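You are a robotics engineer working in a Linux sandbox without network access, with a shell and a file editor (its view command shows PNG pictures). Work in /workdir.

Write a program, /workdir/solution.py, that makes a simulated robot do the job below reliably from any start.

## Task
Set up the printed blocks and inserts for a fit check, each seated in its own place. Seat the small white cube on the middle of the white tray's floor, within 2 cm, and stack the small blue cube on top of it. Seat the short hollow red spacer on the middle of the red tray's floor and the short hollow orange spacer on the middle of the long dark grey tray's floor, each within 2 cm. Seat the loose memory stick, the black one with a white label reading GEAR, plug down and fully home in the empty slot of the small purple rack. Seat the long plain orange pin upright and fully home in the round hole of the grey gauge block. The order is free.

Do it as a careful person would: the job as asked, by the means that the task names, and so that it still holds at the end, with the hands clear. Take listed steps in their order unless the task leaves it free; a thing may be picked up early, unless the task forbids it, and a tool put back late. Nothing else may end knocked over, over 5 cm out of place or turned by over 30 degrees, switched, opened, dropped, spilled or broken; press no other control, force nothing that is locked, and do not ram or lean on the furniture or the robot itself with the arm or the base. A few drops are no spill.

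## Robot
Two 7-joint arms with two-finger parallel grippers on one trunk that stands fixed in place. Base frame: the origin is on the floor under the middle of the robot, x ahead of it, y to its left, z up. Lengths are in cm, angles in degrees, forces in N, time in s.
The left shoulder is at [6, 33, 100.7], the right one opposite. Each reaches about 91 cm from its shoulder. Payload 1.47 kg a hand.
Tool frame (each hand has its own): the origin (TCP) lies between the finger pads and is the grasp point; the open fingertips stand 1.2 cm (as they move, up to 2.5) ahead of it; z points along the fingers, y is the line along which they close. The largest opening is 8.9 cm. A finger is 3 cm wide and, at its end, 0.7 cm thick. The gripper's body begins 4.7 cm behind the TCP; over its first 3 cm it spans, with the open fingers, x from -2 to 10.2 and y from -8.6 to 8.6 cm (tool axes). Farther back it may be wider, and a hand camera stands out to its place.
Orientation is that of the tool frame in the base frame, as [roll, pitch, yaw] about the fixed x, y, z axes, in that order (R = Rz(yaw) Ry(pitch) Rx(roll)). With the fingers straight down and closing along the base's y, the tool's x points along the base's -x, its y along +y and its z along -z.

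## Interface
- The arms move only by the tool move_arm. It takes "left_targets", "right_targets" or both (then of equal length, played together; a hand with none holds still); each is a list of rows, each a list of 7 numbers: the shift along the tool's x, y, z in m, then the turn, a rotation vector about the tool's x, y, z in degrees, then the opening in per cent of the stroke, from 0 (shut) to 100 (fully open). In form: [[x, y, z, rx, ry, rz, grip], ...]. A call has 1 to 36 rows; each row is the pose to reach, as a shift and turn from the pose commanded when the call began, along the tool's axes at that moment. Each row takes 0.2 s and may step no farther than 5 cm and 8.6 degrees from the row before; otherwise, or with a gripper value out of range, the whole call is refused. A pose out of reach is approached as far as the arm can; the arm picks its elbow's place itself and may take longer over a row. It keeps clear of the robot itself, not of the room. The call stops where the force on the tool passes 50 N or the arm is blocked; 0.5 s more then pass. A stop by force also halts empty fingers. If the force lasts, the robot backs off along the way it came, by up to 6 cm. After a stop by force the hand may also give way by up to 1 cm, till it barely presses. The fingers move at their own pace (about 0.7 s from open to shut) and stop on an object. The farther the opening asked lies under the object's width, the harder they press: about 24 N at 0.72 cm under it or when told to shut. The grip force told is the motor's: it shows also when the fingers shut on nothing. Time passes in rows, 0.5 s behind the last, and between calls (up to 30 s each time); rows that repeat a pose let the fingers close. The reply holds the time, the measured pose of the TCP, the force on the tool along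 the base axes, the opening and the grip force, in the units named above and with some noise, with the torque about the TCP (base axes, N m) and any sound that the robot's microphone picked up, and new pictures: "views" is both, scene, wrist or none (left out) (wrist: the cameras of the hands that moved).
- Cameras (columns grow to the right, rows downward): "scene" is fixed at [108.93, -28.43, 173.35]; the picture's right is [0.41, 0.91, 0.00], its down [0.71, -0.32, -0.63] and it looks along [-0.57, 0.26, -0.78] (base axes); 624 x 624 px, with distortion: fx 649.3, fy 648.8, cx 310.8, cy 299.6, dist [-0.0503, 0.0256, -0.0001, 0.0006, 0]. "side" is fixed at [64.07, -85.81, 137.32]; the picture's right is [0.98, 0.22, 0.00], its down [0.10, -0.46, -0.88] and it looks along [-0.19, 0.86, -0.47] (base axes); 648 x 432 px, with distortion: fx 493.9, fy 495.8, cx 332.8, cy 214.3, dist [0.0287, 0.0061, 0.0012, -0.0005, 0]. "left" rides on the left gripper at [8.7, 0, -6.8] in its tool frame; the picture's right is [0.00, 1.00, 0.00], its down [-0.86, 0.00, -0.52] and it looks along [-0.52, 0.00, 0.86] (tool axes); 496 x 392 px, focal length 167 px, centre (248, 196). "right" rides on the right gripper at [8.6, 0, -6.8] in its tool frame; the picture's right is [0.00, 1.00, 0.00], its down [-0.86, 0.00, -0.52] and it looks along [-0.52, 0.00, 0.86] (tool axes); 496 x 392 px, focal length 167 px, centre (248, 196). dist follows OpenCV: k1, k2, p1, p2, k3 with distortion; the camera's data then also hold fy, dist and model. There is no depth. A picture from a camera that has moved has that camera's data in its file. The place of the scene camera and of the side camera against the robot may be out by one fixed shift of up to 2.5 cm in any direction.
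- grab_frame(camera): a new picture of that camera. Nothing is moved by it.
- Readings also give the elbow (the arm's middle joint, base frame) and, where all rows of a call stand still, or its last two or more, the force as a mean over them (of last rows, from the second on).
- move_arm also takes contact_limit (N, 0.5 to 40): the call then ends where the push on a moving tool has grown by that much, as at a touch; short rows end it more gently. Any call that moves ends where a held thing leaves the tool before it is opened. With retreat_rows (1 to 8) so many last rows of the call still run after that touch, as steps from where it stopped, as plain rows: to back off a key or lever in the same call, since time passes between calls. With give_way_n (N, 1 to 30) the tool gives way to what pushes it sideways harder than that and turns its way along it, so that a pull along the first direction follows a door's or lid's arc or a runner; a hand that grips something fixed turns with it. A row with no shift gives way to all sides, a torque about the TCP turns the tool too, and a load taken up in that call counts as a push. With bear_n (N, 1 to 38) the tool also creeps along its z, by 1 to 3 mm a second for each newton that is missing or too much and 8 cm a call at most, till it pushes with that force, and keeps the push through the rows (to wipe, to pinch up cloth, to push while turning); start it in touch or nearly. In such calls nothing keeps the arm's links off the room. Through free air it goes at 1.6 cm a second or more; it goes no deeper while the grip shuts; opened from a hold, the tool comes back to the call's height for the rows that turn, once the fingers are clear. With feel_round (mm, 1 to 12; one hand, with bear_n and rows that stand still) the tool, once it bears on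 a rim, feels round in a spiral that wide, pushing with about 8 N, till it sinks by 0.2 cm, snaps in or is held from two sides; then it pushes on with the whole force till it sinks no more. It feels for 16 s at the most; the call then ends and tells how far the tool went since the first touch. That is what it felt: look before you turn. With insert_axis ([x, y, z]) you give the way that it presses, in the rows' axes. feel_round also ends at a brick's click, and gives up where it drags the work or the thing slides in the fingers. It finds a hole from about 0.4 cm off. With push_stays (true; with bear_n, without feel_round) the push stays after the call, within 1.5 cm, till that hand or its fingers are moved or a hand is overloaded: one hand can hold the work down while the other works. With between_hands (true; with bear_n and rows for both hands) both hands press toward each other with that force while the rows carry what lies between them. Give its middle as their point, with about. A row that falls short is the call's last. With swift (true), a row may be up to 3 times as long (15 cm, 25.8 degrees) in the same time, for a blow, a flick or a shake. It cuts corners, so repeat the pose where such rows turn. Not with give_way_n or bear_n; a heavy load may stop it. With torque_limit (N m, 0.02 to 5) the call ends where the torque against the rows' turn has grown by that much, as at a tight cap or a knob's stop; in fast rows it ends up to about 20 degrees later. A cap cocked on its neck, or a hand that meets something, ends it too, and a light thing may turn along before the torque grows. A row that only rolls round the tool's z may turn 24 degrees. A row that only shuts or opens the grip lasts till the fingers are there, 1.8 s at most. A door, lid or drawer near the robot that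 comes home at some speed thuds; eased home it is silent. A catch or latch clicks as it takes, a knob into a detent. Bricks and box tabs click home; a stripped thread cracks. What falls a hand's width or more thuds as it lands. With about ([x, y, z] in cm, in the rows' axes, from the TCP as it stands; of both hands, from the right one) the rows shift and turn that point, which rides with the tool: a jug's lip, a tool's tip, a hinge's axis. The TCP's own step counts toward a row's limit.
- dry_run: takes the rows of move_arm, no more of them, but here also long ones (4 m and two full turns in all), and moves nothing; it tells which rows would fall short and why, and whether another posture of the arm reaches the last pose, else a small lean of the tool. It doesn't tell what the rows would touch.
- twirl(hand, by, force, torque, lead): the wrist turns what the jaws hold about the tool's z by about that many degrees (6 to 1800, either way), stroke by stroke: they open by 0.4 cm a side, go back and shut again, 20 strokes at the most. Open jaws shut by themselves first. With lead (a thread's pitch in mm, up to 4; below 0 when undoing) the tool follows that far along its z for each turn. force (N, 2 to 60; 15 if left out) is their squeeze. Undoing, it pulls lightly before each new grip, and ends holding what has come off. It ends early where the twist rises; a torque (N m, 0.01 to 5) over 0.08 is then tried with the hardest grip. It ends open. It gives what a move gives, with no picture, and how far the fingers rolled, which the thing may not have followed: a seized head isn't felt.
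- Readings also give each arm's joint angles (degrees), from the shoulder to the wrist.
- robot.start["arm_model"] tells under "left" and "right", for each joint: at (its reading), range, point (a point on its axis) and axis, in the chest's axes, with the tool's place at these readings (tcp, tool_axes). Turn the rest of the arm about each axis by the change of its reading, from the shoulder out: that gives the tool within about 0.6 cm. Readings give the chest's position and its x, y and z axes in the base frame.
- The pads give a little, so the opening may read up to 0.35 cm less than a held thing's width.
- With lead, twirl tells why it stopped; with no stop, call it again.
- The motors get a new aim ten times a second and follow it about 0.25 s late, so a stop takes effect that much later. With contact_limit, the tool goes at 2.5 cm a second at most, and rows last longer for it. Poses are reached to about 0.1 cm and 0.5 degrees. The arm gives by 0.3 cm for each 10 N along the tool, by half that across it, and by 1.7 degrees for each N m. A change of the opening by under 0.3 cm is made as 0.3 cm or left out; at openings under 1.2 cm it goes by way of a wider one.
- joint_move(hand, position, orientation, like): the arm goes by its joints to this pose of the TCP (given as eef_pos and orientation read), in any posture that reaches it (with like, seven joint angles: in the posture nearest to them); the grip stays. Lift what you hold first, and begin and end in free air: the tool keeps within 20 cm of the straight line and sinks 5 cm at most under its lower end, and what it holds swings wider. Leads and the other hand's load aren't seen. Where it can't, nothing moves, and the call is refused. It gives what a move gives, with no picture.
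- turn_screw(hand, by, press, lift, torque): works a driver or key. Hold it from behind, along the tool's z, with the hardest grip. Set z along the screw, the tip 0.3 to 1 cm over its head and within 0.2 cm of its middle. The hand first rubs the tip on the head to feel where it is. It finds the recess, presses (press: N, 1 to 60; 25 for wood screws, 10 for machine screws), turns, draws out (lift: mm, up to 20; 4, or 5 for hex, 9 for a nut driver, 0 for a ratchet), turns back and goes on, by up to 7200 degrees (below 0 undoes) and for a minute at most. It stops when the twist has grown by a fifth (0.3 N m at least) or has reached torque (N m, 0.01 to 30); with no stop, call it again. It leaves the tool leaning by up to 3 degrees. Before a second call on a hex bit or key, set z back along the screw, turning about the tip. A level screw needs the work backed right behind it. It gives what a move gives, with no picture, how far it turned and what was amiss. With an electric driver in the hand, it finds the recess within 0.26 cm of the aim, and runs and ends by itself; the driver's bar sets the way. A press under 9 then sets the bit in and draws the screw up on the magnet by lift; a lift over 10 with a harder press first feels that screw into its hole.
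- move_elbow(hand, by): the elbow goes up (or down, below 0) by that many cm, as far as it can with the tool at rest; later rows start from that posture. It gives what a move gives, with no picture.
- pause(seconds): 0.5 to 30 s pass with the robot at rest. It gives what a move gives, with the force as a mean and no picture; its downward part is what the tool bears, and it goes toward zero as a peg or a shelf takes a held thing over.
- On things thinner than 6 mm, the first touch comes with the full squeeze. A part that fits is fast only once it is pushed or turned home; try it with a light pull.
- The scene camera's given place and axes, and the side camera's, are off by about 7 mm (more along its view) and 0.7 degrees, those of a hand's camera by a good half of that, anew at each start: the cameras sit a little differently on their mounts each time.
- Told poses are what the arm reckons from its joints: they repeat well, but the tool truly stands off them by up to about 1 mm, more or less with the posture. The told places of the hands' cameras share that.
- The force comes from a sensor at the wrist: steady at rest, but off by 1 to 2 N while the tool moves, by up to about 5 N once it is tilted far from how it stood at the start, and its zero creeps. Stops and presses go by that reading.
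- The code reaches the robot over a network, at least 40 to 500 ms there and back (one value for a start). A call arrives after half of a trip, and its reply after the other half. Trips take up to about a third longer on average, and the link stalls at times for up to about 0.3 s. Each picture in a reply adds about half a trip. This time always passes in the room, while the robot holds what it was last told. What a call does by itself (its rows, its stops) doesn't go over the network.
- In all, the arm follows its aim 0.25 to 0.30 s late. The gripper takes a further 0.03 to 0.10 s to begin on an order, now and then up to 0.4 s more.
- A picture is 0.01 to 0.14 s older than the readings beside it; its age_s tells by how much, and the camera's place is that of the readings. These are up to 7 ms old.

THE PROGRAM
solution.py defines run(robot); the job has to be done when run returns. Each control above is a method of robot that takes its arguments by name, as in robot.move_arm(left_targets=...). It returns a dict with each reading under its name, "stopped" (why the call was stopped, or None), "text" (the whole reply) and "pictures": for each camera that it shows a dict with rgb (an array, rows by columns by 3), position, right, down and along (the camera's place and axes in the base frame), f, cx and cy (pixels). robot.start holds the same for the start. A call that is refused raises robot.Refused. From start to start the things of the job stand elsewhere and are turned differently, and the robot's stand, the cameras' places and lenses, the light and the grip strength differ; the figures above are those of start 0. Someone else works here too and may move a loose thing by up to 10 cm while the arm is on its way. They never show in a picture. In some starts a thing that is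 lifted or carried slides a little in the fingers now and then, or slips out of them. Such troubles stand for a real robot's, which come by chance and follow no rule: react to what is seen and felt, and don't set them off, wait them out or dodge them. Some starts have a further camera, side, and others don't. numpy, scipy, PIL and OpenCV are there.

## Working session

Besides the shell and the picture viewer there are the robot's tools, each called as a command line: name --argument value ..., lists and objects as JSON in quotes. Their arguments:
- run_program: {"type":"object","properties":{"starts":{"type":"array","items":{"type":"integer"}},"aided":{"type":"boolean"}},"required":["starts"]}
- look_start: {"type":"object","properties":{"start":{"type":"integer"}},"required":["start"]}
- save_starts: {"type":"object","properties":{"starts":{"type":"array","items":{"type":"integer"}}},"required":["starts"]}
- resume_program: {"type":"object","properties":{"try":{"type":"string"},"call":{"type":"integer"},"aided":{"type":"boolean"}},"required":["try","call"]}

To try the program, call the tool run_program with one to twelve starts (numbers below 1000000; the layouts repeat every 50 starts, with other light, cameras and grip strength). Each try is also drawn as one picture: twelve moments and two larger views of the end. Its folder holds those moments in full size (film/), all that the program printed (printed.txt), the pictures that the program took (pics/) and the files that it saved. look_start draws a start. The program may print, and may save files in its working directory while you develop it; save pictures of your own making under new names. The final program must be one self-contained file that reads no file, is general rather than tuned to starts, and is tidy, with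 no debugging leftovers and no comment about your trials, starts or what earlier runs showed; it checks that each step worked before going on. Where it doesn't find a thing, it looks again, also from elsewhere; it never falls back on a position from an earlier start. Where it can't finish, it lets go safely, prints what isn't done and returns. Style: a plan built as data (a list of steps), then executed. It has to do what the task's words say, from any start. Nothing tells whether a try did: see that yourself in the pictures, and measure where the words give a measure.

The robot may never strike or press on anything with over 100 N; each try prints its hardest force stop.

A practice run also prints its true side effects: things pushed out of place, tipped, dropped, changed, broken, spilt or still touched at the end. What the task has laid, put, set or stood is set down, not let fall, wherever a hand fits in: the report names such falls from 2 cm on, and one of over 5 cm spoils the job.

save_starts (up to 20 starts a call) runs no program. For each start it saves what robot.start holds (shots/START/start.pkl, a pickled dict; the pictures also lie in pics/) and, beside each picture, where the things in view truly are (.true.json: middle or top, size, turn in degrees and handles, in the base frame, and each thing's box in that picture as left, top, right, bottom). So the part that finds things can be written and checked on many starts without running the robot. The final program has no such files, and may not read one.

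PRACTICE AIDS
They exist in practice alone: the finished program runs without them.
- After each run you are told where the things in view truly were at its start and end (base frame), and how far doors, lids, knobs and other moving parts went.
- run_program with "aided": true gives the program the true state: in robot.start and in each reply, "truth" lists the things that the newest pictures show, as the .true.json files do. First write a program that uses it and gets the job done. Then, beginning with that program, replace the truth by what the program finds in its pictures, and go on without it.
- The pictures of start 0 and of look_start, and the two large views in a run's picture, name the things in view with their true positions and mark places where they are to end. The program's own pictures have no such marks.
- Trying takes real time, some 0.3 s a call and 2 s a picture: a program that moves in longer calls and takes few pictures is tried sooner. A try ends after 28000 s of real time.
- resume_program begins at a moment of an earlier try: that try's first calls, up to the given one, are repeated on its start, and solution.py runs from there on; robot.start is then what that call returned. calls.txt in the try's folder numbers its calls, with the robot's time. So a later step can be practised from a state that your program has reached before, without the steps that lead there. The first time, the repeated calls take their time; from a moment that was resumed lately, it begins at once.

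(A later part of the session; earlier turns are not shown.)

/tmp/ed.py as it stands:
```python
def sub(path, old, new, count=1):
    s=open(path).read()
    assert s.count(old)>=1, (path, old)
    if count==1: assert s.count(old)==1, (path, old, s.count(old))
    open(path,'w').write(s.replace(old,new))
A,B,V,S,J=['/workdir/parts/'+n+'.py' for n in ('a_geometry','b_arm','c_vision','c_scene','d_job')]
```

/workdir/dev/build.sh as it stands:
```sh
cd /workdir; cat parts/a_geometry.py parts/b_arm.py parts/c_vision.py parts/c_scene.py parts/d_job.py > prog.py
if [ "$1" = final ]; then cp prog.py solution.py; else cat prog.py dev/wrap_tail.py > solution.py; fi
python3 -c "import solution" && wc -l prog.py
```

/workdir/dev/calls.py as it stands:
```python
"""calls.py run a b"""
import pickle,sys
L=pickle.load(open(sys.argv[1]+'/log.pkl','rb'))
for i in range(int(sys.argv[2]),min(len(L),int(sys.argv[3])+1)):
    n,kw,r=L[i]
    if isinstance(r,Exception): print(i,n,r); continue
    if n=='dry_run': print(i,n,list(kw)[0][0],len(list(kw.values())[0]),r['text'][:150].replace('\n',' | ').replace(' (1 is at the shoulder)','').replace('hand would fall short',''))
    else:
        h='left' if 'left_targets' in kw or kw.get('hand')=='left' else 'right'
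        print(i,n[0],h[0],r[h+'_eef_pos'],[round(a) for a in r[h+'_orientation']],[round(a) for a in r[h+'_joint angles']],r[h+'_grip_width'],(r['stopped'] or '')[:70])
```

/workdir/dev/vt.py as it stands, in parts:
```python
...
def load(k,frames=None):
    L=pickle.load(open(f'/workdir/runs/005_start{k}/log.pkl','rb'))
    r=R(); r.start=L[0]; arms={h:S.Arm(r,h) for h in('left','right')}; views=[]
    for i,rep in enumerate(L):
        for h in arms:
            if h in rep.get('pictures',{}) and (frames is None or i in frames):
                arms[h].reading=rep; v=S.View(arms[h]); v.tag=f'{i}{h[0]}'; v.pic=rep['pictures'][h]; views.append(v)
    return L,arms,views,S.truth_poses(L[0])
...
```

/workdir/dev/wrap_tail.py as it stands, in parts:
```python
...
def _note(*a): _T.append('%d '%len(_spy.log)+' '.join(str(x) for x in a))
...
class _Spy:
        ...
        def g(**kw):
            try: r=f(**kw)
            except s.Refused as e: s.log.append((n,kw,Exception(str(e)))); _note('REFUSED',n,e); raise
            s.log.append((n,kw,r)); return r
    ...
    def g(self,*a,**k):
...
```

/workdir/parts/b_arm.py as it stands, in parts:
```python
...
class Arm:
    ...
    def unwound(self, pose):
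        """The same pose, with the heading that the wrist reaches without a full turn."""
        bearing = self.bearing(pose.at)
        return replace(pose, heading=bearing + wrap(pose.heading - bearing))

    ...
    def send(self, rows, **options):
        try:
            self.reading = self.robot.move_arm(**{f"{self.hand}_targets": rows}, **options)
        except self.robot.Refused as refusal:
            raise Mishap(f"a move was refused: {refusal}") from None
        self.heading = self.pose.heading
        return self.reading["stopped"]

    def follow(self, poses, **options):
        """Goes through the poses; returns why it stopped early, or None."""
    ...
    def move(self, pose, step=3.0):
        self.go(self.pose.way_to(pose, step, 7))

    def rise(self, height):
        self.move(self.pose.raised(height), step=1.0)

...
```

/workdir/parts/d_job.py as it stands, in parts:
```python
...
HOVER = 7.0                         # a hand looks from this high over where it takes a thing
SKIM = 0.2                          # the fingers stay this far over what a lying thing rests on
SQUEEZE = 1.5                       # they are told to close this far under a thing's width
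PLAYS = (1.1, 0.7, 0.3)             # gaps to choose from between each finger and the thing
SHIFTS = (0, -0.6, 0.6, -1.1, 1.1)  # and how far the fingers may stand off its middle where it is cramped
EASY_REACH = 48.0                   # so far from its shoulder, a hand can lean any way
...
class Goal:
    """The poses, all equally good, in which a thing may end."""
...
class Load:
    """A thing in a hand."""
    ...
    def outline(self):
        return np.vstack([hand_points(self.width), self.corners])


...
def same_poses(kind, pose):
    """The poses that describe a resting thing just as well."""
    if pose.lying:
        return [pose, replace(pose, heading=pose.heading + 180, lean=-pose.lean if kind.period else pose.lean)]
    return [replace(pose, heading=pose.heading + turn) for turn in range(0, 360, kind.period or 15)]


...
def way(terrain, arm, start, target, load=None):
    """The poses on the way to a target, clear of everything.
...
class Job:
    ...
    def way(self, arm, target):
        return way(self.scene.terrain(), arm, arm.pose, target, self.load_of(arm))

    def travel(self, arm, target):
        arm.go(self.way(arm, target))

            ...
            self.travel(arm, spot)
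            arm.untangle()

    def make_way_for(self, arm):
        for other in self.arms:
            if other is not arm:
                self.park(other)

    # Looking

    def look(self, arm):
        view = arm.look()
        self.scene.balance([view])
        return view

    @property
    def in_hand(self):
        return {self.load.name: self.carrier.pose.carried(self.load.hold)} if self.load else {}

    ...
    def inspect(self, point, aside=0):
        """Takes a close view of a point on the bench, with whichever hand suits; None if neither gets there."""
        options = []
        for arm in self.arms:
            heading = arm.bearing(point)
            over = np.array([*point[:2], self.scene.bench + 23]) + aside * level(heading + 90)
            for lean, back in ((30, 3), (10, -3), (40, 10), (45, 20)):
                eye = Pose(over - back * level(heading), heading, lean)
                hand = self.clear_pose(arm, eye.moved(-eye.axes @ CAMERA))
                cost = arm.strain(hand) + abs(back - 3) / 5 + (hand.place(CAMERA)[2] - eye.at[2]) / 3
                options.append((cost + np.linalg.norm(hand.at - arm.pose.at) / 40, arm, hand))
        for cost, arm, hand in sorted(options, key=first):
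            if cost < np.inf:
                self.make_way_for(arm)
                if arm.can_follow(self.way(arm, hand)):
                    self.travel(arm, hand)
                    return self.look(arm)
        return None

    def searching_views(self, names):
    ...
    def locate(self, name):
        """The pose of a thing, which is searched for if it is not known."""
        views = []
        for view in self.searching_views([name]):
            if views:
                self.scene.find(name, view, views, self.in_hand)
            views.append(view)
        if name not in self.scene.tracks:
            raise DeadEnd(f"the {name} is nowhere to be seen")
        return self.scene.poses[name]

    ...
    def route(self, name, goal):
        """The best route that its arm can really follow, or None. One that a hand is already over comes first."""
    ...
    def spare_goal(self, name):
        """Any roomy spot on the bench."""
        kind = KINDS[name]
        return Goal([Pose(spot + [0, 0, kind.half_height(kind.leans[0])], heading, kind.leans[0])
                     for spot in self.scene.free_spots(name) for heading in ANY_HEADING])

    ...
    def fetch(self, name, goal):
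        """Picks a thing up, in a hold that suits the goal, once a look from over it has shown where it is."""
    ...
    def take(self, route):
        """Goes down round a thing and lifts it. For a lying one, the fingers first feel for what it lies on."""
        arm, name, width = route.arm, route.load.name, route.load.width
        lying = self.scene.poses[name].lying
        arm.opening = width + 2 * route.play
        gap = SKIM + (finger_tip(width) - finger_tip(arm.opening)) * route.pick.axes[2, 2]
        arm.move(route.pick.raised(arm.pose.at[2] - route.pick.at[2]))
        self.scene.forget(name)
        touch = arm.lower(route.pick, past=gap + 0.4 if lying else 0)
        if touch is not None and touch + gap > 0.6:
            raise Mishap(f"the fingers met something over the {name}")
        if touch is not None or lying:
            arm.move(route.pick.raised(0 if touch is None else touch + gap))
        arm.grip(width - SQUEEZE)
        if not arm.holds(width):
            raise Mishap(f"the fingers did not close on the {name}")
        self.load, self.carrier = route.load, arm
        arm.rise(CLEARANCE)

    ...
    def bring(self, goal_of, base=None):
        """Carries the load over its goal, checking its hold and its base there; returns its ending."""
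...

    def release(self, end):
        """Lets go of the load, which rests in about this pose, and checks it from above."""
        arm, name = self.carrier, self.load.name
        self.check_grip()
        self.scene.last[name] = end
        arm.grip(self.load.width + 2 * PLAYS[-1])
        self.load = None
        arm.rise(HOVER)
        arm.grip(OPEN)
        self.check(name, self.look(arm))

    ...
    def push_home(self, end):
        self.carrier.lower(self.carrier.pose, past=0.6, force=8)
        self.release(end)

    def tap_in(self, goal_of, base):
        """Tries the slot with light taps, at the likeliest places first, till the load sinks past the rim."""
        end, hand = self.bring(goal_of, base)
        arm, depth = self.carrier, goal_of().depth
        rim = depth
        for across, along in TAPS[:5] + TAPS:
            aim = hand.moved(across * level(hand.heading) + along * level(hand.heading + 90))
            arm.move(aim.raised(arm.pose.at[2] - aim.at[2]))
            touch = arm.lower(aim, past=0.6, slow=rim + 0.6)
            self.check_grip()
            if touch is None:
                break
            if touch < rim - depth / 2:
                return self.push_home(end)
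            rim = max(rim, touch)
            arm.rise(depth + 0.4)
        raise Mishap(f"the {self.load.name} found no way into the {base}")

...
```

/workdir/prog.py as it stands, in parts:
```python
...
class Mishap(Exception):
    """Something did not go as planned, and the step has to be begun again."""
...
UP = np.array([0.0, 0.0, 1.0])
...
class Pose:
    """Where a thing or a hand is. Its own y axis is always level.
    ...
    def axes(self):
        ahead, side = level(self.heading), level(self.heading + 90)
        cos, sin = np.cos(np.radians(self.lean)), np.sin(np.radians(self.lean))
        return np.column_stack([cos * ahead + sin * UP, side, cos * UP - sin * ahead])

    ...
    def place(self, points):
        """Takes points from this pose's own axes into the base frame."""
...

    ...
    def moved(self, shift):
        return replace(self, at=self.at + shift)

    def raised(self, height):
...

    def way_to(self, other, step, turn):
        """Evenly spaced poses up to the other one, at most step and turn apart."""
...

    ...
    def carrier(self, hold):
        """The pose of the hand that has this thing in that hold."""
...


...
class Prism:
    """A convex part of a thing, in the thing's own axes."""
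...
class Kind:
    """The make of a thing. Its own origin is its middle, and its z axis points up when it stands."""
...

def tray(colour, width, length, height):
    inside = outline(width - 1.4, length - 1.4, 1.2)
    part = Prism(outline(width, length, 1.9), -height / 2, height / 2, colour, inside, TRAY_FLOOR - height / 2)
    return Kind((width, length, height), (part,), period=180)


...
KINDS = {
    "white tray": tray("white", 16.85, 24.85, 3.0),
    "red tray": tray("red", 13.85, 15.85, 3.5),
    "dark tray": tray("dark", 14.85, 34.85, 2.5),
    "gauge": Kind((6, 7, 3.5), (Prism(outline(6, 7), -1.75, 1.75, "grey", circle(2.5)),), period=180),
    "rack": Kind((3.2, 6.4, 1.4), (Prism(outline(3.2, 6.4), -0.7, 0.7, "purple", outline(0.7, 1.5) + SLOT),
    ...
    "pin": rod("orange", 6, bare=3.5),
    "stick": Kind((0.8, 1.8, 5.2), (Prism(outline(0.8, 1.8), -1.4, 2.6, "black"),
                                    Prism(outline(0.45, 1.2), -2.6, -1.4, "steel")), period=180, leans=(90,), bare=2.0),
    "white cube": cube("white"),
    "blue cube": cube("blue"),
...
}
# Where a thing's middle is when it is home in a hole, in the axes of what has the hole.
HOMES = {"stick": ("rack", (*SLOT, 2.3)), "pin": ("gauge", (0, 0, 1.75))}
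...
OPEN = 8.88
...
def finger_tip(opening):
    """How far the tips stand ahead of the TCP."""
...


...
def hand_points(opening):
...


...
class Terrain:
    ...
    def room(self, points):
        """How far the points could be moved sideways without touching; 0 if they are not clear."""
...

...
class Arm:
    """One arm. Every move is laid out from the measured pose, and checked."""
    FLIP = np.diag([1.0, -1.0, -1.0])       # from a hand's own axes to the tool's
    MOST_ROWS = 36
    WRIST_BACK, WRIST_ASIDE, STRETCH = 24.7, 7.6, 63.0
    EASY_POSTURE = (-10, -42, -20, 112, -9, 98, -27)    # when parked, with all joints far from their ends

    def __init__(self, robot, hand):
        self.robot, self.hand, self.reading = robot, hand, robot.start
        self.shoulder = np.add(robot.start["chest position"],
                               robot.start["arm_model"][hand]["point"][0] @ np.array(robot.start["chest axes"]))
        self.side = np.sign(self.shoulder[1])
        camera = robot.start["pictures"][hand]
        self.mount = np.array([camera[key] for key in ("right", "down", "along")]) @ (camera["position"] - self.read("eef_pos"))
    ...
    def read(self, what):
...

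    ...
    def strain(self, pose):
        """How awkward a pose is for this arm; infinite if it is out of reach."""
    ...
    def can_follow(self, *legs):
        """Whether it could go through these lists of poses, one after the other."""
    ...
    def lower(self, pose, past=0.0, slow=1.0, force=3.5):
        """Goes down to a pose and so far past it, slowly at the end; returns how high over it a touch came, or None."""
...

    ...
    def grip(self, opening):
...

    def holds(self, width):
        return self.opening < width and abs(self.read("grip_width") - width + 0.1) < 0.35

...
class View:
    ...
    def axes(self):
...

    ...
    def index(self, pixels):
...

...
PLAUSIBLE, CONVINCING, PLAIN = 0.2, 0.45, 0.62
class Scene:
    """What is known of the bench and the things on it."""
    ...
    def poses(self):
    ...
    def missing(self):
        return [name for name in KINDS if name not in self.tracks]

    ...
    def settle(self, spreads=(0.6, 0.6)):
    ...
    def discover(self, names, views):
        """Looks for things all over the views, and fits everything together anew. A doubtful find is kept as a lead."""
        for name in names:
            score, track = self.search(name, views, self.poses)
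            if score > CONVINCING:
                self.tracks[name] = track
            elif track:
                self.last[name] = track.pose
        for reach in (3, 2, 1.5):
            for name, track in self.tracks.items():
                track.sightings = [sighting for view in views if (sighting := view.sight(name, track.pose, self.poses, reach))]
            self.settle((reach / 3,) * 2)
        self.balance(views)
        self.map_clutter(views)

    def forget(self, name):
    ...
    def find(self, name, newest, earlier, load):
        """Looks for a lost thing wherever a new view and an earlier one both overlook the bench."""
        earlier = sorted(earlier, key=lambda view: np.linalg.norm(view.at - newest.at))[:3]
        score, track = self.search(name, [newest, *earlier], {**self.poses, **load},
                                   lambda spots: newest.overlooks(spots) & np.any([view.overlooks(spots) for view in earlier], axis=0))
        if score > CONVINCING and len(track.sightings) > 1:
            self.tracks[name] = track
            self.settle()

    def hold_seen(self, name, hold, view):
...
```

resume_program --try "016_start119" --call 32 --aided true

```text
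start 119: the program ran to its end; ended at 88 s after 6 calls; force stops 0; side effects: stick gear is still touched; picture: runs/018_start119/film.png
truly, at the start (base frame, cm): printed test cube middle [41.2, 13.5, 91.0], turned 110.0 degrees; finished parts tray top [73.0, -0.6, 90.3], turned 82.0 degrees; printed test cube middle [46.4, 7.8, 91.0], turned 86.0 degrees; printed spacer middle [60.9, -40.7, 91.0], turned 170.0 degrees; scrap tray top [73.3, -27.3, 90.3], turned 139.0 degrees; printed spacer middle [42.2, -16.7, 91.0], turned -40.0 degrees; small prints tray top [65.2, 42.3, 90.3], turned -56.0 degrees; memory stick middle [54.1, 7.0, 93.9], turned -90.0 degrees; left rack slot top [55.0, -13.3, 90.4], turned -90.0 degrees; printed test pin middle [54.8, -4.3, 93.0], turned 134.0 degrees; gauge bore top [55.0, 8.0, 90.5], turned -90.0 degrees; memory stick middle [55.0, -16.7, 93.0], turned -90.0 degrees; stick rack middle [55.0, -15.0, 90.7], turned -90.0 degrees; bore gauge middle [55.0, 8.0, 91.7], turned -90.0 degrees
truly, at the end (base frame, cm): printed test cube middle [41.2, 13.5, 91.0], turned 110.0 degrees; finished parts tray top [73.0, -0.6, 90.3], turned 82.0 degrees; printed test cube middle [46.4, 7.8, 91.0], turned 86.0 degrees; printed spacer middle [60.9, -40.7, 91.0], turned 170.0 degrees; scrap tray top [73.3, -27.3, 90.3], turned 139.0 degrees; printed spacer middle [42.2, -16.7, 91.0], turned -40.0 degrees; small prints tray top [65.2, 42.3, 90.3], turned -56.0 degrees; memory stick middle [54.1, 7.1, 99.7], turned -91.0 degrees; left rack slot top [55.0, -13.3, 90.4], turned -90.0 degrees; printed test pin middle [54.8, -4.3, 93.0], turned 134.0 degrees; gauge bore top [55.0, 8.0, 90.5], turned -90.0 degrees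; bore gauge middle [55.0, 8.0, 91.7], turned -90.0 degrees; stick rack middle [55.0, -15.0, 90.7], turned -90.0 degrees; finished parts tray middle [73.0, -0.6, 91.5], turned 82.0 degrees; memory stick middle [55.0, -16.7, 93.0], turned -90.0 degrees; printer stop button middle [81.9, 21.5, 102.4], slid to -0.0 (shut 0.0, open 0.2)
truly, parts that move: printer print button slides from 0 (shut) to 2 (open) mm: -0 at the start, -0 to -0 on the way, -0 at the end; printer stop button slides from 0 (shut) to 2 (open) mm: -0 at the start, -0 to -0 on the way, -0 at the end
open [51.9, 7.01, 96.32] [-180.0, -50.2, 0.0] [-0.4, 1.0, 0.2] 3.96 0.0 [([54.1, 7.0, 93.9], 90, [93.5, 94.3])]
held [51.9, 7.01, 96.32] [-180.0, -50.2, 0.0] [-0.5, 1.1, 0.3] 1.79 24.3 [([54.1, 7.0, 93.9], 90, [93.5, 94.3])]
up [51.88, 7.04, 97.66] [180.0, -50.2, 0.0] [-0.3, 0.7, 0.0] 1.79 24.4 [([54.1, 7.1, 95.2], 90, [94.8, 95.7])]
wait [51.88, 7.02, 97.64] [180.0, -50.2, 0.0] [-0.4, 0.7, -0.2] 1.79 23.5 [([54.1, 7.0, 95.2], 90, [94.8, 95.6])]
up [51.87, 7.04, 102.14] [-180.0, -50.1, 0.0] [0.0, 1.1, 0.6] 1.79 23.9 [([54.1, 7.1, 99.7], 90, [99.3, 100.1])]
wait [51.86, 7.06, 102.13] [180.0, -50.2, 0.0] [-0.1, 1.5, 0.6] 1.79 24.2 [([54.1, 7.1, 99.7], 90, [99.3, 100.1])]
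```

```bash
cd /workdir && python3 - <<'EOF'
import pickle
L=pickle.load(open('/workdir/runs/016_start119/log.pkl','rb'))
from scipy.spatial.transform import Rotation as R
import numpy as np
rows=L[36][1]['right_targets']; rows2=L[37][1]['right_targets']
def split(rows,n):
    out=[];p0=np.zeros(3);R0=R.identity()
    for i in range(0,len(rows),n):
        ch=rows[i:i+n]
        out.append([[*map(float,R0.inv().apply(np.array(r[:3])-p0)),*map(float,(R0.inv()*R.from_rotvec(r[3:6],degrees=True)).as_rotvec(degrees=True)),r[6]] for r in ch])
        p0=np.array(ch[-1][:3]);R0=R.from_rotvec(ch[-1][3:6],degrees=True)
    return out
open('solution.py','w').write('''
import numpy as np
CH=%r
def run(robot):
    for rows in CH:
        r=robot.move_arm(right_targets=rows,views='wrist')
        t=[x for x in r.get('truth',[]) if x['name']=='memory stick' and x['centre'][1]>-15]
        print(r['right_eef_pos'],r['right_orientation'],r['right_grip_width'],[(x['centre'],x['tilt'],x['foot_top_z']) for x in t])
'''%(split(rows,6)+split(rows2,6)))
EOF
```

```text
(no output)
```

resume_program --try "016_start119" --call 35 --aided true

```text
start 119: the program ran to its end; ended at 96 s after 9 calls; force stops 0; side effects: stick gear is still touched; picture: runs/019_start119/film.png
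truly, at the start (base frame, cm): printed test cube middle [41.2, 13.5, 91.0], turned 110.0 degrees; finished parts tray top [73.0, -0.6, 90.3], turned 82.0 degrees; printed test cube middle [46.4, 7.8, 91.0], turned 86.0 degrees; printed spacer middle [60.9, -40.7, 91.0], turned 170.0 degrees; scrap tray top [73.3, -27.3, 90.3], turned 139.0 degrees; printed spacer middle [42.2, -16.7, 91.0], turned -40.0 degrees; small prints tray top [65.2, 42.3, 90.3], turned -56.0 degrees; memory stick middle [54.1, 7.0, 93.9], turned -90.0 degrees; left rack slot top [55.0, -13.3, 90.4], turned -90.0 degrees; printed test pin middle [54.8, -4.3, 93.0], turned 134.0 degrees; gauge bore top [55.0, 8.0, 90.5], turned -90.0 degrees; memory stick middle [55.0, -16.7, 93.0], turned -90.0 degrees; stick rack middle [55.0, -15.0, 90.7], turned -90.0 degrees; bore gauge middle [55.0, 8.0, 91.7], turned -90.0 degrees
truly, at the end (base frame, cm): printed test cube middle [41.2, 13.5, 91.0], turned 110.0 degrees; finished parts tray top [73.0, -0.6, 90.3], turned 82.0 degrees; printed test cube middle [46.4, 7.8, 91.0], turned 86.0 degrees; printed spacer middle [60.9, -40.7, 91.0], turned 170.0 degrees; scrap tray top [73.3, -27.3, 90.3], turned 139.0 degrees; printed spacer middle [42.2, -16.7, 91.0], turned -40.0 degrees; small prints tray top [65.2, 42.3, 90.3], turned -56.0 degrees; memory stick middle [55.0, -13.3, 99.6], turned 90.0 degrees; left rack slot top [55.0, -13.3, 90.4], turned -90.0 degrees; printed test pin middle [54.8, -4.3, 93.0], turned 134.0 degrees; gauge bore top [55.0, 8.0, 90.5], turned -90.0 degrees; memory stick middle [55.0, -16.7, 93.0], turned -90.0 degrees; stick rack middle [55.0, -15.0, 90.7], turned -90.0 degrees; bore gauge middle [55.0, 8.0, 91.7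], turned -90.0 degrees; finished parts tray middle [73.0, -0.6, 91.5], turned 82.0 degrees; scrap tray middle [73.3, -27.3, 91.7], turned 139.0 degrees
truly, parts that move: printer stop button slides from 0 (shut) to 2 (open) mm: -0 at the start, -0 to -0 on the way, -0 at the end
[51.9, 7.1, 99.57] [179.8, -22.4, -0.2] 1.79 [([52.8, 7.1, 96.4], 62, [94.8, 98.0])]
[51.93, 5.76, 100.35] [179.8, 0.0, 11.3] 1.79 [([51.5, 5.7, 97.1], 40, [94.8, 99.4])]
[52.03, 1.84, 100.31] [-180.0, -0.1, 46.3] 1.79 [([51.7, 1.5, 97.1], 40, [94.8, 99.3])]
[52.09, -2.07, 102.14] [-179.9, 0.1, 81.1] 1.79 [([52.0, -2.5, 98.9], 40, [96.6, 101.1])]
[52.25, -6.1, 102.83] [-180.0, -0.1, 115.8] 1.79 [([52.4, -6.5, 99.6], 40, [97.3, 101.8])]
[52.38, -10.06, 101.2] [179.8, 0.0, 150.7] 1.79 [([52.8, -10.2, 98.0], 40, [95.7, 100.2])]
[52.47, -13.33, 101.86] [-180.0, 5.7, -179.9] 1.79 [([53.2, -13.3, 98.7], 34, [96.3, 101.1])]
[52.46, -13.27, 101.83] [-179.9, 40.2, 180.0] 1.79 [([54.9, -13.2, 99.6], 0, [97.0, 102.2])]
[52.5, -13.3, 101.84] [-179.8, 40.1, -180.0] 1.79 [([55.0, -13.3, 99.6], 0, [97.0, 102.2])]
```

```bash
cd /workdir && python3 - <<'EOF'
import pickle,glob,numpy as np,collections
C=collections.defaultdict(list)
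for d in sorted(glob.glob('runs/0*')):
    if d[5:8] in('013','014','017','018','019'): continue
    try: L=pickle.load(open(d+'/log.pkl','rb'))
    except Exception: continue
    for i,(n,kw,r) in enumerate(L):
        if isinstance(r,dict) and r.get('pictures') and r.get('truth'):
            for h in r['pictures']:
                if h in('left','right') and r[h+'_grasp_force']>10:
                    for t in r['truth']:
                        if 'centre' in t and np.linalg.norm(np.array(t['centre'])-r[h+'_eef_pos'])<4.2 and t['name'] in('memory stick','printed test pin','printed spacer','printed test cube'):
                            C[t['name']].append(t.get('tilt',0))
                            if 2<t.get('tilt',0)<80: print(d[5:],i,t['name'],t['tilt'],r[h+'_orientation'])
for k,v in C.items(): print(k,sorted(collections.Counter(v).items()))
EOF
```

```text
Traceback (most recent call last):
  File "<stdin>", line 7, in <module>
ValueError: too many values to unpack (expected 3)
```

```bash
cd /workdir && python3 - <<'EOF'
import pickle,glob,numpy as np,collections
C=collections.defaultdict(list)
for d in sorted(glob.glob('runs/0*')):
    if d[5:8] in('013','014','017','018','019'): continue
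    try: L=pickle.load(open(d+'/log.pkl','rb'))
    except Exception: continue
    if len(L[0])!=3: continue
    for i,(n,kw,r) in enumerate(L):
        if isinstance(r,dict) and r.get('pictures') and r.get('truth'):
            for h in r['pictures']:
                if h in('left','right') and r[h+'_grasp_force']>10:
                    for t in r['truth']:
                        if 'centre' in t and np.linalg.norm(np.array(t['centre'])-r[h+'_eef_pos'])<4.2 and t['name'] in('memory stick','printed test pin','printed spacer','printed test cube'):
                            C[t['name']].append(t.get('tilt',0))
                            if 2<t.get('tilt',0)<80: print(d[5:],i,t['name'],t['tilt'],r[h+'_orientation'])
for k,v in C.items(): print(k,sorted(collections.Counter(v).items()))
EOF
```

```text
Traceback (most recent call last):
  File "<stdin>", line 11, in <module>
KeyError: 'right_grasp_force'
```

```bash
cd /workdir && python3 - <<'EOF'
import pickle,glob,numpy as np,collections
C=collections.defaultdict(list)
for d in sorted(glob.glob('runs/0*')):
    if d[5:8] in('013','014','017','018','019'): continue
    try: L=pickle.load(open(d+'/log.pkl','rb'))
    except Exception: continue
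    if len(L[0])!=3: continue
    for i,(n,kw,r) in enumerate(L):
        if isinstance(r,dict) and r.get('pictures') and r.get('truth'):
            for h in r['pictures']:
                if h in('left','right') and r.get(h+'_grasp_force',0)>10:
                    for t in r['truth']:
                        if 'centre' in t and np.linalg.norm(np.array(t['centre'])-r[h+'_eef_pos'])<4.2 and t['name'] in('memory stick','printed test pin','printed spacer','printed test cube'):
                            C[t['name']].append(t.get('tilt',0))
                            if 2<t.get('tilt',0)<80: print(d[5:],i,t['name'],t['tilt'],r[h+'_orientation'])
for k,v in C.items(): print(k,sorted(collections.Counter(v).items()))
EOF
```

```text
010_start102 111 memory stick 3 [-179.8, 40.1, -179.6]
016_start119 38 memory stick 3 [179.8, 40.0, 179.8]
printed test cube [(0, 48), (1, 17), (90, 1)]
printed spacer [(0, 46), (1, 23), (180, 1)]
memory stick [(0, 20), (1, 17), (2, 1), (3, 2), (89, 1), (90, 3)]
printed test pin [(0, 26), (1, 6)]
```

```bash
cd /workdir && python3 - <<'EOF'
exec(open('/tmp/ed.py').read())
sub(J,'''    # Looking

    def look(self, arm):''','''    def reach(self, options):
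        """Brings a hand to the first pose that it can get to, of some given as cost, arm and pose; returns its arm."""
        for cost, arm, pose in sorted(options, key=first):
            if cost < np.inf:
                self.make_way_for(arm)
                if arm.can_follow(self.way(arm, pose)):
                    self.travel(arm, pose)
                    return arm
        return None

    # Looking

    def look(self, arm):''')
sub(J,'''        for cost, arm, hand in sorted(options, key=first):
            if cost < np.inf:
                self.make_way_for(arm)
                if arm.can_follow(self.way(arm, hand)):
                    self.travel(arm, hand)
                    return self.look(arm)
        return None
''','''        arm = self.reach(options)
        return arm and self.look(arm)
''')
sub(J,'''    def release(self, end):
''','''    def release(self, end, play=PLAYS[-1]):
''')
sub(J,'arm.grip(self.load.width + 2 * PLAYS[-1])\n        self.load = None','arm.grip(self.load.width + 2 * play)\n        self.load = None')
sub(J,'''        arm.grip(width - SQUEEZE)
''','''        arm.close_on(width)
''')
sub(J,'''SQUEEZE = 1.5                       # they are told to close this far under a thing's width
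''','')
sub(B,'''    def holds(self, width):''','''    def close_on(self, width):
        self.grip(max(0, width - self.SQUEEZE))

    def holds(self, width):''')
sub(B,'''    MOST_ROWS = 36
''','''    MOST_ROWS = 36
    SQUEEZE = 1.5                           # the fingers are told to close this far under a thing's width
''')
sub(J,'''    def tap_in(self, goal_of, base):''','''    def square_up(self, name, end):
        """Pinches a thing that has play in its slot by its flat faces, so that it is left upright."""
        load, play = Load(name, Pose(-finger_tip(0) * UP, 90)), 1.9
        terrain, fingers = self.scene.terrain(without=[name]), hand_points(load.width + 2 * play)
        hands = [pose.carrier(load.hold) for pose in same_poses(KINDS[name], end)]
        arm = self.reach([(arm.strain(hand) + (arm is not self.carrier), arm, hand.raised(HOVER))
                          for hand in hands if terrain.room(hand.place(fingers)) for arm in self.arms])
        if arm:
            self.scene.forget(name)
            arm.grip(load.width + 2 * play)
            if arm.lower(replace(arm.pose, at=hands[0].at, lean=0)) is not None:
                raise Mishap(f"the fingers met something over the {name}")
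            arm.close_on(load.width)
            self.load, self.carrier = load, arm
            self.release(end, play)

    def tap_in(self, goal_of, base):''')
sub(J,'''                return self.push_home(end)
''','''                name = self.load.name
                self.push_home(end)
                return self.square_up(name, end)
''')
EOF
bash dev/build.sh >/dev/null; cat >> solution.py <<'EOF'

# ---- practice: tilts the stick before it goes in
PLAN=[s for s in PLAN if s.thing=='stick']
_take=Job.take
def _tk(self,route):
    _take(self,route)
    h=self.load.hold; sag=_SAG[int(abs(sum(route.arm.robot.start['left_joint angles']))*10)%len(_SAG)]
    foot=h.place([0,0,-2.6]); g=replace(h,lean=h.lean+sag); self.load=Load('stick',g.moved(foot-g.place([0,0,-2.6]))); _note('SAG',sag)
_SAG=[-6,6,-9,4,0]
Job.take=_tk
Scene.hold_seen=lambda s,n,h,v:h
EOF
```

```text
(no output)
```

run_program --starts '[119,102,156,160]' --aided true

```text
start 119: the program ran to its end; ended at 151 s after 65 calls; force stops 0; side effects: none; picture: runs/020_start119/film.png
truly, at the start (base frame, cm): printed test cube middle [41.2, 13.5, 91.0], turned 110.0 degrees; finished parts tray top [73.0, -0.6, 90.3], turned 82.0 degrees; printed test cube middle [46.4, 7.8, 91.0], turned 86.0 degrees; printed spacer middle [60.9, -40.7, 91.0], turned 170.0 degrees; scrap tray top [73.3, -27.3, 90.3], turned 139.0 degrees; printed spacer middle [42.2, -16.7, 91.0], turned -40.0 degrees; small prints tray top [65.2, 42.3, 90.3], turned -56.0 degrees; memory stick middle [54.1, 7.0, 93.9], turned -90.0 degrees; left rack slot top [55.0, -13.3, 90.4], turned -90.0 degrees; printed test pin middle [54.8, -4.3, 93.0], turned 134.0 degrees; gauge bore top [55.0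, 8.0, 90.5], turned -90.0 degrees; memory stick middle [55.0, -16.7, 93.0], turned -90.0 degrees; stick rack middle [55.0, -15.0, 90.7], turned -90.0 degrees; bore gauge middle [55.0, 8.0, 91.7], turned -90.0 degrees
truly, at the end (base frame, cm): printed test cube middle [41.2, 13.5, 91.0], turned 110.0 degrees; finished parts tray top [73.0, -0.6, 90.3], turned 82.0 degrees; printed test cube middle [46.4, 7.8, 91.0], turned 86.0 degrees; printed spacer middle [60.9, -40.7, 91.0], turned 170.0 degrees; scrap tray top [73.3, -27.3, 90.3], turned 139.0 degrees; printed spacer middle [42.2, -16.7, 91.0], turned -40.0 degrees; small prints tray top [65.2, 42.3, 90.3], turned -56.0 degrees; memory stick middle [55.1, -13.2, 93.0], turned 90.0 degrees; left rack slot top [55.0, -13.3, 90.4], turned -90.0 degrees; printed test pin middle [54.8, -4.3, 93.0], turned 134.0 degrees; gauge bore top [55.0, 8.0, 90.5], turned -90.0 degrees
truly, parts that move: printer print button slides from 0 (shut) to 2 (open) mm: -0 at the start, -0 to -0 on the way, -0 at the end; printer stop button slides from 0 (shut) to 2 (open) mm: -0 at the start, -0 to -0 on the way, -0 at the end
Everything is seated.

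start 102: the program ran to its end; ended at 152 s after 63 calls; force stops 0; side effects: none; picture: runs/020_start102/film.png
truly, at the start (base frame, cm): printed test cube middle [36.4, 8.8, 91.0], turned 78.0 degrees; finished parts tray top [68.0, -3.5, 90.3], turned -90.0 degrees; printed test cube middle [44.2, -10.6, 91.0], turned -66.0 degrees; printed spacer middle [54.9, -42.0, 91.0], turned 146.0 degrees; scrap tray top [61.5, -26.7, 90.3], turned -109.0 degrees; printed spacer middle [36.8, 0.4, 91.0], turned 115.0 degrees; small prints tray top [50.5, 44.5, 90.3], turned -57.0 degrees; memory stick middle [49.1, 7.0, 93.9], turned -90.0 degrees; left rack slot top [50.0, -13.3, 90.4], turned -90.0 degrees; printed test pin middle [41.6, -3.6, 93.0], turned 166.0 degrees; gauge bore top [50.0, 8.0, 90.5], turned -90.0 degrees; memory stick middle [50.0, -16.7, 93.0], turned -90.0 degrees; stick rack middle [50.0, -15.0, 90.7], turned -90.0 degrees; bore gauge middle [50.0, 8.0, 91.7], turned -90.0 degrees; scrap tray middle [61.5, -26.7, 91.7], turned -109.0 degrees; finished parts tray middle [68.0, -3.5, 91.5], turned -90.0 degrees
truly, at the end (base frame, cm): printed test cube middle [36.4, 8.8, 91.0], turned 78.0 degrees; finished parts tray top [68.0, -3.5, 90.3], turned -90.0 degrees; printed test cube middle [44.2, -10.6, 91.0], turned -66.0 degrees; printed spacer middle [54.9, -42.0, 91.0], turned 146.0 degrees; scrap tray top [61.5, -26.7, 90.3], turned -109.0 degrees; printed spacer middle [36.8, 0.4, 91.0], turned 115.0 degrees; small prints tray top [50.5, 44.5, 90.3], turned -57.0 degrees; memory stick middle [50.0, -13.3, 93.0], turned 90.0 degrees; left rack slot top [49.9, -13.3, 90.4], turned -89.0 degrees; printed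 test pin middle [41.6, -3.6, 93.0], turned 166.0 degrees; gauge bore top [50.0, 8.0, 90.5], turned -90.0 degrees; small prints tray middle [50.5, 44.5, 91.2], turned -57.0 degrees
truly, parts that move: printer home button slides from 0 (shut) to 2 (open) mm: -0 at the start, -0 to -0 on the way, -0 at the end; printer power switch turns from -12 (shut) to 12 (open) degrees: 12 at the start, 12 to 12 on the way, 12 at the end; printer stop button slides from 0 (shut) to 2 (open) mm: -0 at the start, -0 to -0 on the way, -0 at the end
Everything is seated.

start 156: the program ran to its end; ended at 164 s after 71 calls; force stops 0; side effects: none; picture: runs/020_start156/film.png
truly, at the start (base frame, cm): printed test cube middle [46.7, 4.2, 91.0], turned 93.0 degrees; finished parts tray top [73.0, -8.5, 90.3], turned -90.0 degrees; printed test cube middle [59.7, -9.7, 91.0], turned 147.0 degrees; printed spacer middle [54.6, -33.1, 91.0], turned 72.0 degrees; scrap tray top [61.9, -46.6, 90.3], turned -95.0 degrees; printed spacer middle [51.8, -28.2, 91.0], turned -136.0 degrees; small prints tray top [63.3, 30.1, 90.3], turned -142.0 degrees; memory stick middle [54.1, 2.0, 93.9], turned -90.0 degrees; left rack slot top [55.0, -18.3, 90.4], turned -90.0 degrees; printed test pin middle [65.2, 9.3, 93.0], turned 154.0 degrees; gauge bore top [55.0, 3.0, 90.5], turned -90.0 degrees; memory stick middle [55.0, -21.7, 93.0], turned -90.0 degrees; stick rack middle [55.0, -20.0, 90.7], turned -90.0 degrees; bore gauge middle [55.0, 3.0, 91.7], turned -90.0 degrees
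truly, at the end (base frame, cm): printed test cube middle [46.7, 4.2, 91.0], turned 93.0 degrees; finished parts tray top [73.0, -8.5, 90.3], turned -90.0 degrees; printed test cube middle [59.7, -9.7, 91.0], turned 147.0 degrees; printed spacer middle [54.6, -33.1, 91.0], turned 72.0 degrees; scrap tray top [61.9, -46.6, 90.3], turned -95.0 degrees; printed spacer middle [51.8, -28.2, 91.0], turned -136.0 degrees; small prints tray top [63.3, 30.1, 90.3], turned -142.0 degrees; memory stick middle [55.0, -18.3, 93.0], turned 90.0 degrees; left rack slot top [54.9, -18.3, 90.4], turned -89.0 degrees; printed test pin middle [65.2, 9.3, 93.0], turned 154.0 degrees; gauge bore top [55.0, 3.0, 90.5], turned -90.0 degrees
truly, parts that move: printer print button slides from 0 (shut) to 2 (open) mm: -0 at the start, -0 to -0 on the way, -0 at the end; printer unload button slides from 0 (shut) to 2 (open) mm: -0 at the start, -0 to -0 on the way, -0 at the end
Everything is seated.

start 160: the program ran to its end; ended at 145 s after 66 calls; force stops 0; side effects: none; picture: runs/020_start160/film.png
truly, at the start (base frame, cm): printed test cube middle [41.2, -3.9, 91.0], turned -17.0 degrees; finished parts tray top [62.7, 0.2, 90.3], turned 92.0 degrees; printed test cube middle [46.2, -7.4, 91.0], turned 43.0 degrees; printed spacer middle [59.1, -45.4, 91.0], turned 175.0 degrees; scrap tray top [67.4, -28.4, 90.3], turned -161.0 degrees; printed spacer middle [40.5, -24.3, 91.0], turned 67.0 degrees; small prints tray top [50.2, 29.7, 90.3], turned -171.0 degrees; memory stick middle [49.1, 7.0, 93.9], turned -90.0 degrees; left rack slot top [50.0, -13.3, 90.4], turned -90.0 degrees; printed test pin middle [48.7, -2.8, 93.0], turned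 -55.0 degrees; gauge bore top [50.0, 8.0, 90.5], turned -90.0 degrees; bore gauge middle [50.0, 8.0, 91.7], turned -90.0 degrees; memory stick middle [50.0, -16.7, 93.0], turned -90.0 degrees; stick rack middle [50.0, -15.0, 90.7], turned -90.0 degrees; small prints tray middle [50.2, 29.7, 91.2], turned -171.0 degrees; finished parts tray middle [62.7, 0.2, 91.5], turned 92.0 degrees
truly, at the end (base frame, cm): printed test cube middle [41.2, -3.9, 91.0], turned -17.0 degrees; finished parts tray top [62.7, 0.2, 90.3], turned 92.0 degrees; printed test cube middle [46.2, -7.4, 91.0], turned 43.0 degrees; printed spacer middle [59.1, -45.4, 91.0], turned 175.0 degrees; scrap tray top [67.4, -28.4, 90.3], turned -161.0 degrees; printed spacer middle [40.5, -24.3, 91.0], turned 67.0 degrees; small prints tray top [50.2, 29.7, 90.3], turned -171.0 degrees; memory stick middle [49.9, -13.3, 93.0], turned -90.0 degrees; left rack slot top [49.8, -13.4, 90.4], turned -89.0 degrees; printed test pin middle [48.7, -2.8, 93.0], turned -55.0 degrees; gauge bore top [50.0, 8.0, 90.5], turned -90.0 degrees; small prints tray middle [50.2, 29.7, 91.2], turned -171.0 degrees
truly, parts that move: printer print button slides from 0 (shut) to 2 (open) mm: -0 at the start, -0 to -0 on the way, -0 at the end; printer heat button slides from 0 (shut) to 2 (open) mm: -0 at the start, -0 to -0 on the way, -0 at the end
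Everything is seated.
```

```bash
cd /workdir && cat > dev/tilts.py <<'EOF'
import pickle,sys,numpy as np
for d in sys.argv[1:]:
    L=pickle.load(open(d+'/log.pkl','rb')); out=[]
    for i,(n,kw,r) in enumerate(L):
        if isinstance(r,dict) and r.get('pictures') and r.get('truth'):
            S=sorted([t for t in r['truth'] if t['name']=='memory stick' and t.get('tilt',0)<80],key=lambda t:-t['centre'][1])
            R=[t for t in r['truth'] if 'left rack slot' in t['name']]
            if S and R and abs(S[0]['centre'][1]-R[0]['top'][1])<2: out.append('%d:%d%s'%(i,S[0]['tilt'],'h' if S[0]['centre'][2]>94 else ''))
    print(d[5:],*out)
EOF
python3 dev/tilts.py runs/020*; for s in 119 160; do tail -n +3 runs/020_start$s/trace.txt | cut -c1-120; done; grep SAG runs/020*/trace.txt; python3 dev/calls.py runs/020_start160 42 60
```

```text
020_start102 40:6h 49:15 58:0 61:0
020_start119 42:4h 51:0 60:0 63:0
020_start156 42:4h 57:0 66:0 69:0
020_start160 32:3h 53:15 62:0 65:0
25 check stick 0.85/0.85 (54.16 7.03 93.90 h0 l90) n=7
33 check stick 0.83/0.83 (54.15 7.02 93.94 h0 l90) n=8
36 lower right -0.31
39 take stick right (51.87 7.01 96.49 h0 l50) hold (-0.49 0.00 -3.39 h0 l40) play 1.1
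39 SAG 4
43 check rack 0.32/0.40 (55.06 -15.01 90.63 h0 l0) n=7
45 bring (55.06 -13.31 92.93 h180 l0) hand (52.17 -13.31 95.02 h180 l-44) bench 89.93
47 lower right 0.13
48 lower right -0.02
52 check stick 0.73/0.63 (55.12 -13.17 92.90 h178 l0) n=1
56 lower right None
61 check stick 0.65/0.50 (55.05 -13.16 92.93 h181 l0) n=1
64 check stick 0.61/0.53 (55.07 -13.13 92.93 h181 l0) n=2
64 check rack 0.62/0.62 (55.06 -15.01 90.61 h0 l0) n=8
66 cpu 23
24 check stick 0.82/0.82 (49.15 6.90 93.88 h0 l90) n=8
27 lower right -0.21
30 take stick right (46.84 6.90 96.23 h0 l60) hold (-0.88 0.00 -3.18 h0 l30) play 1.1
30 SAG -6
33 check rack 0.78/0.78 (49.98 -15.13 90.68 h-0 l0) n=7
35 bring (49.99 -13.43 92.98 h-0 l0) hand (51.81 -13.43 95.51 h-0 l-24) bench 89.98
37 lower right 1.17
40 lower right 1.18
43 lower right 1.55
46 lower right 2.52
49 lower right 1.52
50 lower right -0.01
54 check stick 0.21/0.34 None n=0
58 lower right None
63 check stick 0.67/0.57 (49.93 -13.41 92.98 h0 l0) n=1
66 check stick 0.60/0.51 (49.93 -13.37 92.98 h0 l0) n=2
66 check rack 0.32/0.27 (49.97 -15.13 90.67 h-0 l0) n=8
67 cpu 22
runs/020_start102/trace.txt:37 SAG 6
runs/020_start119/trace.txt:39 SAG 4
runs/020_start156/trace.txt:39 SAG 4
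runs/020_start160/trace.txt:30 SAG -6
42 m r [52.06, -13.39, 97.06] [180, 24, -1] [-4, 28, 31, 81, -4, 96, 28] 1.8 stopped in row 9 (right hand): the force on the tool changed by as muc
43 m r [52.05, -13.46, 98.43] [-180, 24, 0] [-4, 28, 31, 79, -3, 98, 27] 1.8 
44 m r [51.48, -13.38, 98.42] [-180, 24, 0] [-4, 27, 31, 81, -3, 97, 27] 1.8 
45 m r [51.4, -13.47, 98.03] [180, 24, -1] [-4, 27, 31, 82, -3, 96, 27] 1.8 stopped in row 3 (right hand): the force on the tool changed by as muc
46 m r [51.43, -13.48, 99.42] [-180, 24, 0] [-4, 27, 31, 80, -3, 99, 27] 1.8 
47 m r [52.15, -13.48, 99.46] [180, 24, -1] [-3, 28, 30, 77, -3, 100, 28] 1.8 
48 m r [52.22, -13.32, 97.03] [-180, 24, 0] [-3, 29, 30, 81, -3, 96, 27] 1.8 stopped in row 25 (right hand): the force on the tool changed by as mu
49 m r [52.26, -13.32, 97.02] [-180, 24, 0] [-3, 29, 30, 81, -3, 96, 27] 1.8 stopped in row 9 (right hand): the force on the tool changed by as muc
50 m r [52.25, -13.32, 97.01] [-180, 24, 0] [-3, 29, 30, 81, -3, 96, 27] 2.4 
51 m r [52.2, -13.38, 103.94] [180, 24, -1] [-1, 29, 30, 69, -3, 107, 28] 2.4 
52 m r [52.2, -13.38, 103.94] [180, 24, -1] [-1, 29, 30, 69, -3, 107, 28] 8.88 
53 m r [52.2, -13.38, 103.95] [180, 24, -1] [-1, 29, 30, 69, -3, 107, 28] 8.88 
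54 dry_run r 9 every row is in reach
55 m r [50.02, -13.46, 102.51] [180, 0, 90] [-13, 0, 37, 107, 0, 72, -66] 8.88 
56 m r [50.01, -13.43, 102.53] [180, 0, 90] [-13, 0, 37, 107, 0, 72, -66] 4.6 
57 m r [49.91, -13.47, 95.43] [180, 0, 90] [-12, 3, 37, 116, -2, 61, -65] 4.6 
58 m r [49.91, -13.43, 95.45] [-180, 0, 90] [-12, 4, 37, 116, -2, 62, -64] 0.8 
59 m r [49.91, -13.45, 95.44] [-180, 0, 90] [-12, 4, 37, 116, -2, 62, -64] 4.6 
60 m r [49.91, -13.45, 102.44] [-180, 0, 90] [-12, 1, 36, 107, 0, 73, -66] 4.6 
```

```bash
cd /workdir && python3 - <<'EOF'
exec(open('/tmp/ed.py').read())
sub(A,'''def tray(colour,''','''def stick(body, plug):
    parts = Prism(outline(*body), -1.4, 2.6, "black"), Prism(outline(*plug), -2.6, -1.4, "steel")
    return Kind((*body, 5.2), parts, period=180, leans=(90,), bare=2.0)


def tray(colour,''')
sub(A,'''    "stick": Kind((0.8, 1.8, 5.2), (Prism(outline(0.8, 1.8), -1.4, 2.6, "black"),
                                    Prism(outline(0.45, 1.2), -2.6, -1.4, "steel")), period=180, leans=(90,), bare=2.0),
''','''    "stick": stick((0.8, 1.8), (0.45, 1.2)),
    "stick on edge": stick((1.8, 0.8), (1.2, 0.45)),
''')
sub(A,'''# Where a thing's middle is when''','''# What a thing is taken for when it has fallen onto its narrow side.
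ON_EDGE = {"stick": "stick on edge"}
# Where a thing's middle is when''')
sub(S,'return [name for name in KINDS if name not in self.tracks]','return [name for name in KINDS if name not in (*self.tracks, *ON_EDGE.values())]')
sub(S,'''        if score > CONVINCING and len(track.sightings) > 1:
            self.tracks[name] = track
            self.settle()
''','''        if score > CONVINCING and len(track.sightings) > 1:
            self.tracks[name] = track
            self.settle()
''')
sub(J,'''        """Brings a hand to the first pose that it can get to, of some given as cost, arm and pose; returns its arm."""''',
'''        """Brings a hand to the best pose that it can get to, of some given as cost, arm and pose; returns arm and pose."""''')
sub(J,'''                    return arm
        return None
''','''                    return arm, arm.unwound(pose)
        return None, None
''')
sub(J,'        arm = self.reach(options)\n','        arm, _ = self.reach(options)\n')
s=open(J).read()
i=s.index('    def square_up'); j=s.index('    def tap_in')
s=s[:i]+'''    def straddle(self, load, pose):
        """Lowers open fingers round a thing that rests in this pose; returns their arm, or None if there is no room."""
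        terrain, opening = self.scene.terrain(without=[load.name]), load.width + 2 * WIDE_PLAY
        hands = [same.carrier(load.hold) for same in same_poses(KINDS[load.name], pose)]
        rooms = [terrain.room(hand.place(hand_points(opening))) for hand in hands]
        arm, over = self.reach([(arm.strain(hand) + 0.6 / room + (arm is not self.carrier), arm, hand.raised(HOVER))
                                for hand, room in zip(hands, rooms) if room for arm in self.arms])
        if arm:
            self.scene.forget(load.name)
            arm.grip(opening)
            if arm.lower(over.raised(-HOVER)) is not None:
                raise Mishap(f"the fingers met something over the {load.name}")
        return arm

    def square_up(self, name, end):
        """Pinches a thing that has play in its slot by its flat faces, so that it is left upright."""
        load = Load(name, Pose(-finger_tip(0) * UP, 90))
        if arm := self.straddle(load, end):
            arm.close_on(load.width)
            self.load, self.carrier = load, arm
            self.release(end, WIDE_PLAY)

    def push_over(self, name):
        """Lays a thing flat that rests on its narrow side, with the inside of a finger."""
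        pose = self.scene.poses[ON_EDGE[name]]
        arm = self.straddle(Load(ON_EDGE[name], Pose(np.array([0, -1, -finger_tip(0) - 0.2]), 0, 90)), pose)
        self.scene.forget(ON_EDGE[name])
        self.scene.last[name] = pose
        if arm:
            arm.follow(arm.pose.way_to(arm.pose.moved(WIDE_PLAY * arm.pose.axes[:, 1]), 0.2, 3), contact_limit=3.5)
            arm.rise(HOVER)
            arm.grip(OPEN)

'''+s[j:]
open(J,'w').write(s)
sub(J,'''SHIFTS = (0,''','''WIDE_PLAY = 1.9                     # and the gap round one that may lean
SHIFTS = (0,''')
sub(J,'''            if views:
                self.scene.find(name, view, views, self.in_hand)
            views.append(view)
''','''            if views and not self.scene.find(name, view, views, self.in_hand):
                if name in ON_EDGE and self.scene.find(ON_EDGE[name], view, views, self.in_hand):
                    self.push_over(name)
                    raise Mishap(f"the {name} lay on its narrow side")
            views.append(view)
''')
sub(S,'''            self.tracks[name] = track
            self.settle()

    def hold_seen''','''            self.tracks[name] = track
            self.settle()
        return name in self.tracks

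    def hold_seen''')
sub(S,'"""Looks for a lost thing wherever a new view and an earlier one both overlook the bench."""','"""Whether a lost thing is found where a new view and an earlier one both overlook the bench."""')
EOF
bash dev/build.sh >/dev/null; cat >> solution.py <<'EOF'

# ---- practice: lays the stick on its edge
PLAN=[s for s in PLAN if s.thing=='stick']
_perform=Job.perform
def _pf(self,step):
    Job.perform=_perform
    rng=np.random.default_rng(int(abs(sum(self.arms[0].robot.start['left_joint angles']))*10))
    aside=self.spare_goal('stick'); aside=Goal([p for p in aside.poses if p.heading in (0,15,345)][:6])
    self.fetch('stick',aside); arm=self.carrier
    end,hand=self.bring(lambda:aside)
    arm.move(replace(hand,lean=0).raised(4))
    w=arm.pose.axes[:,0]; roll=rng.choice([-1,1])*78
    arm.send([[0,0,0,roll*k/10,0,0,arm.grip_percent] for k in range(1,11)]) if 0 else None
    raise Mishap('test')
EOF
grep -n "def lower" -A6 parts/b_arm.py | head -3
```

```text
101:    def lower(self, pose, past=0.0, slow=1.0, force=3.5):
102-        """Goes down to a pose and so far past it, slowly at the end; returns how high over it a touch came, or None."""
103-        near = pose.raised(min(slow, self.pose.at[2] - pose.at[2]))
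```

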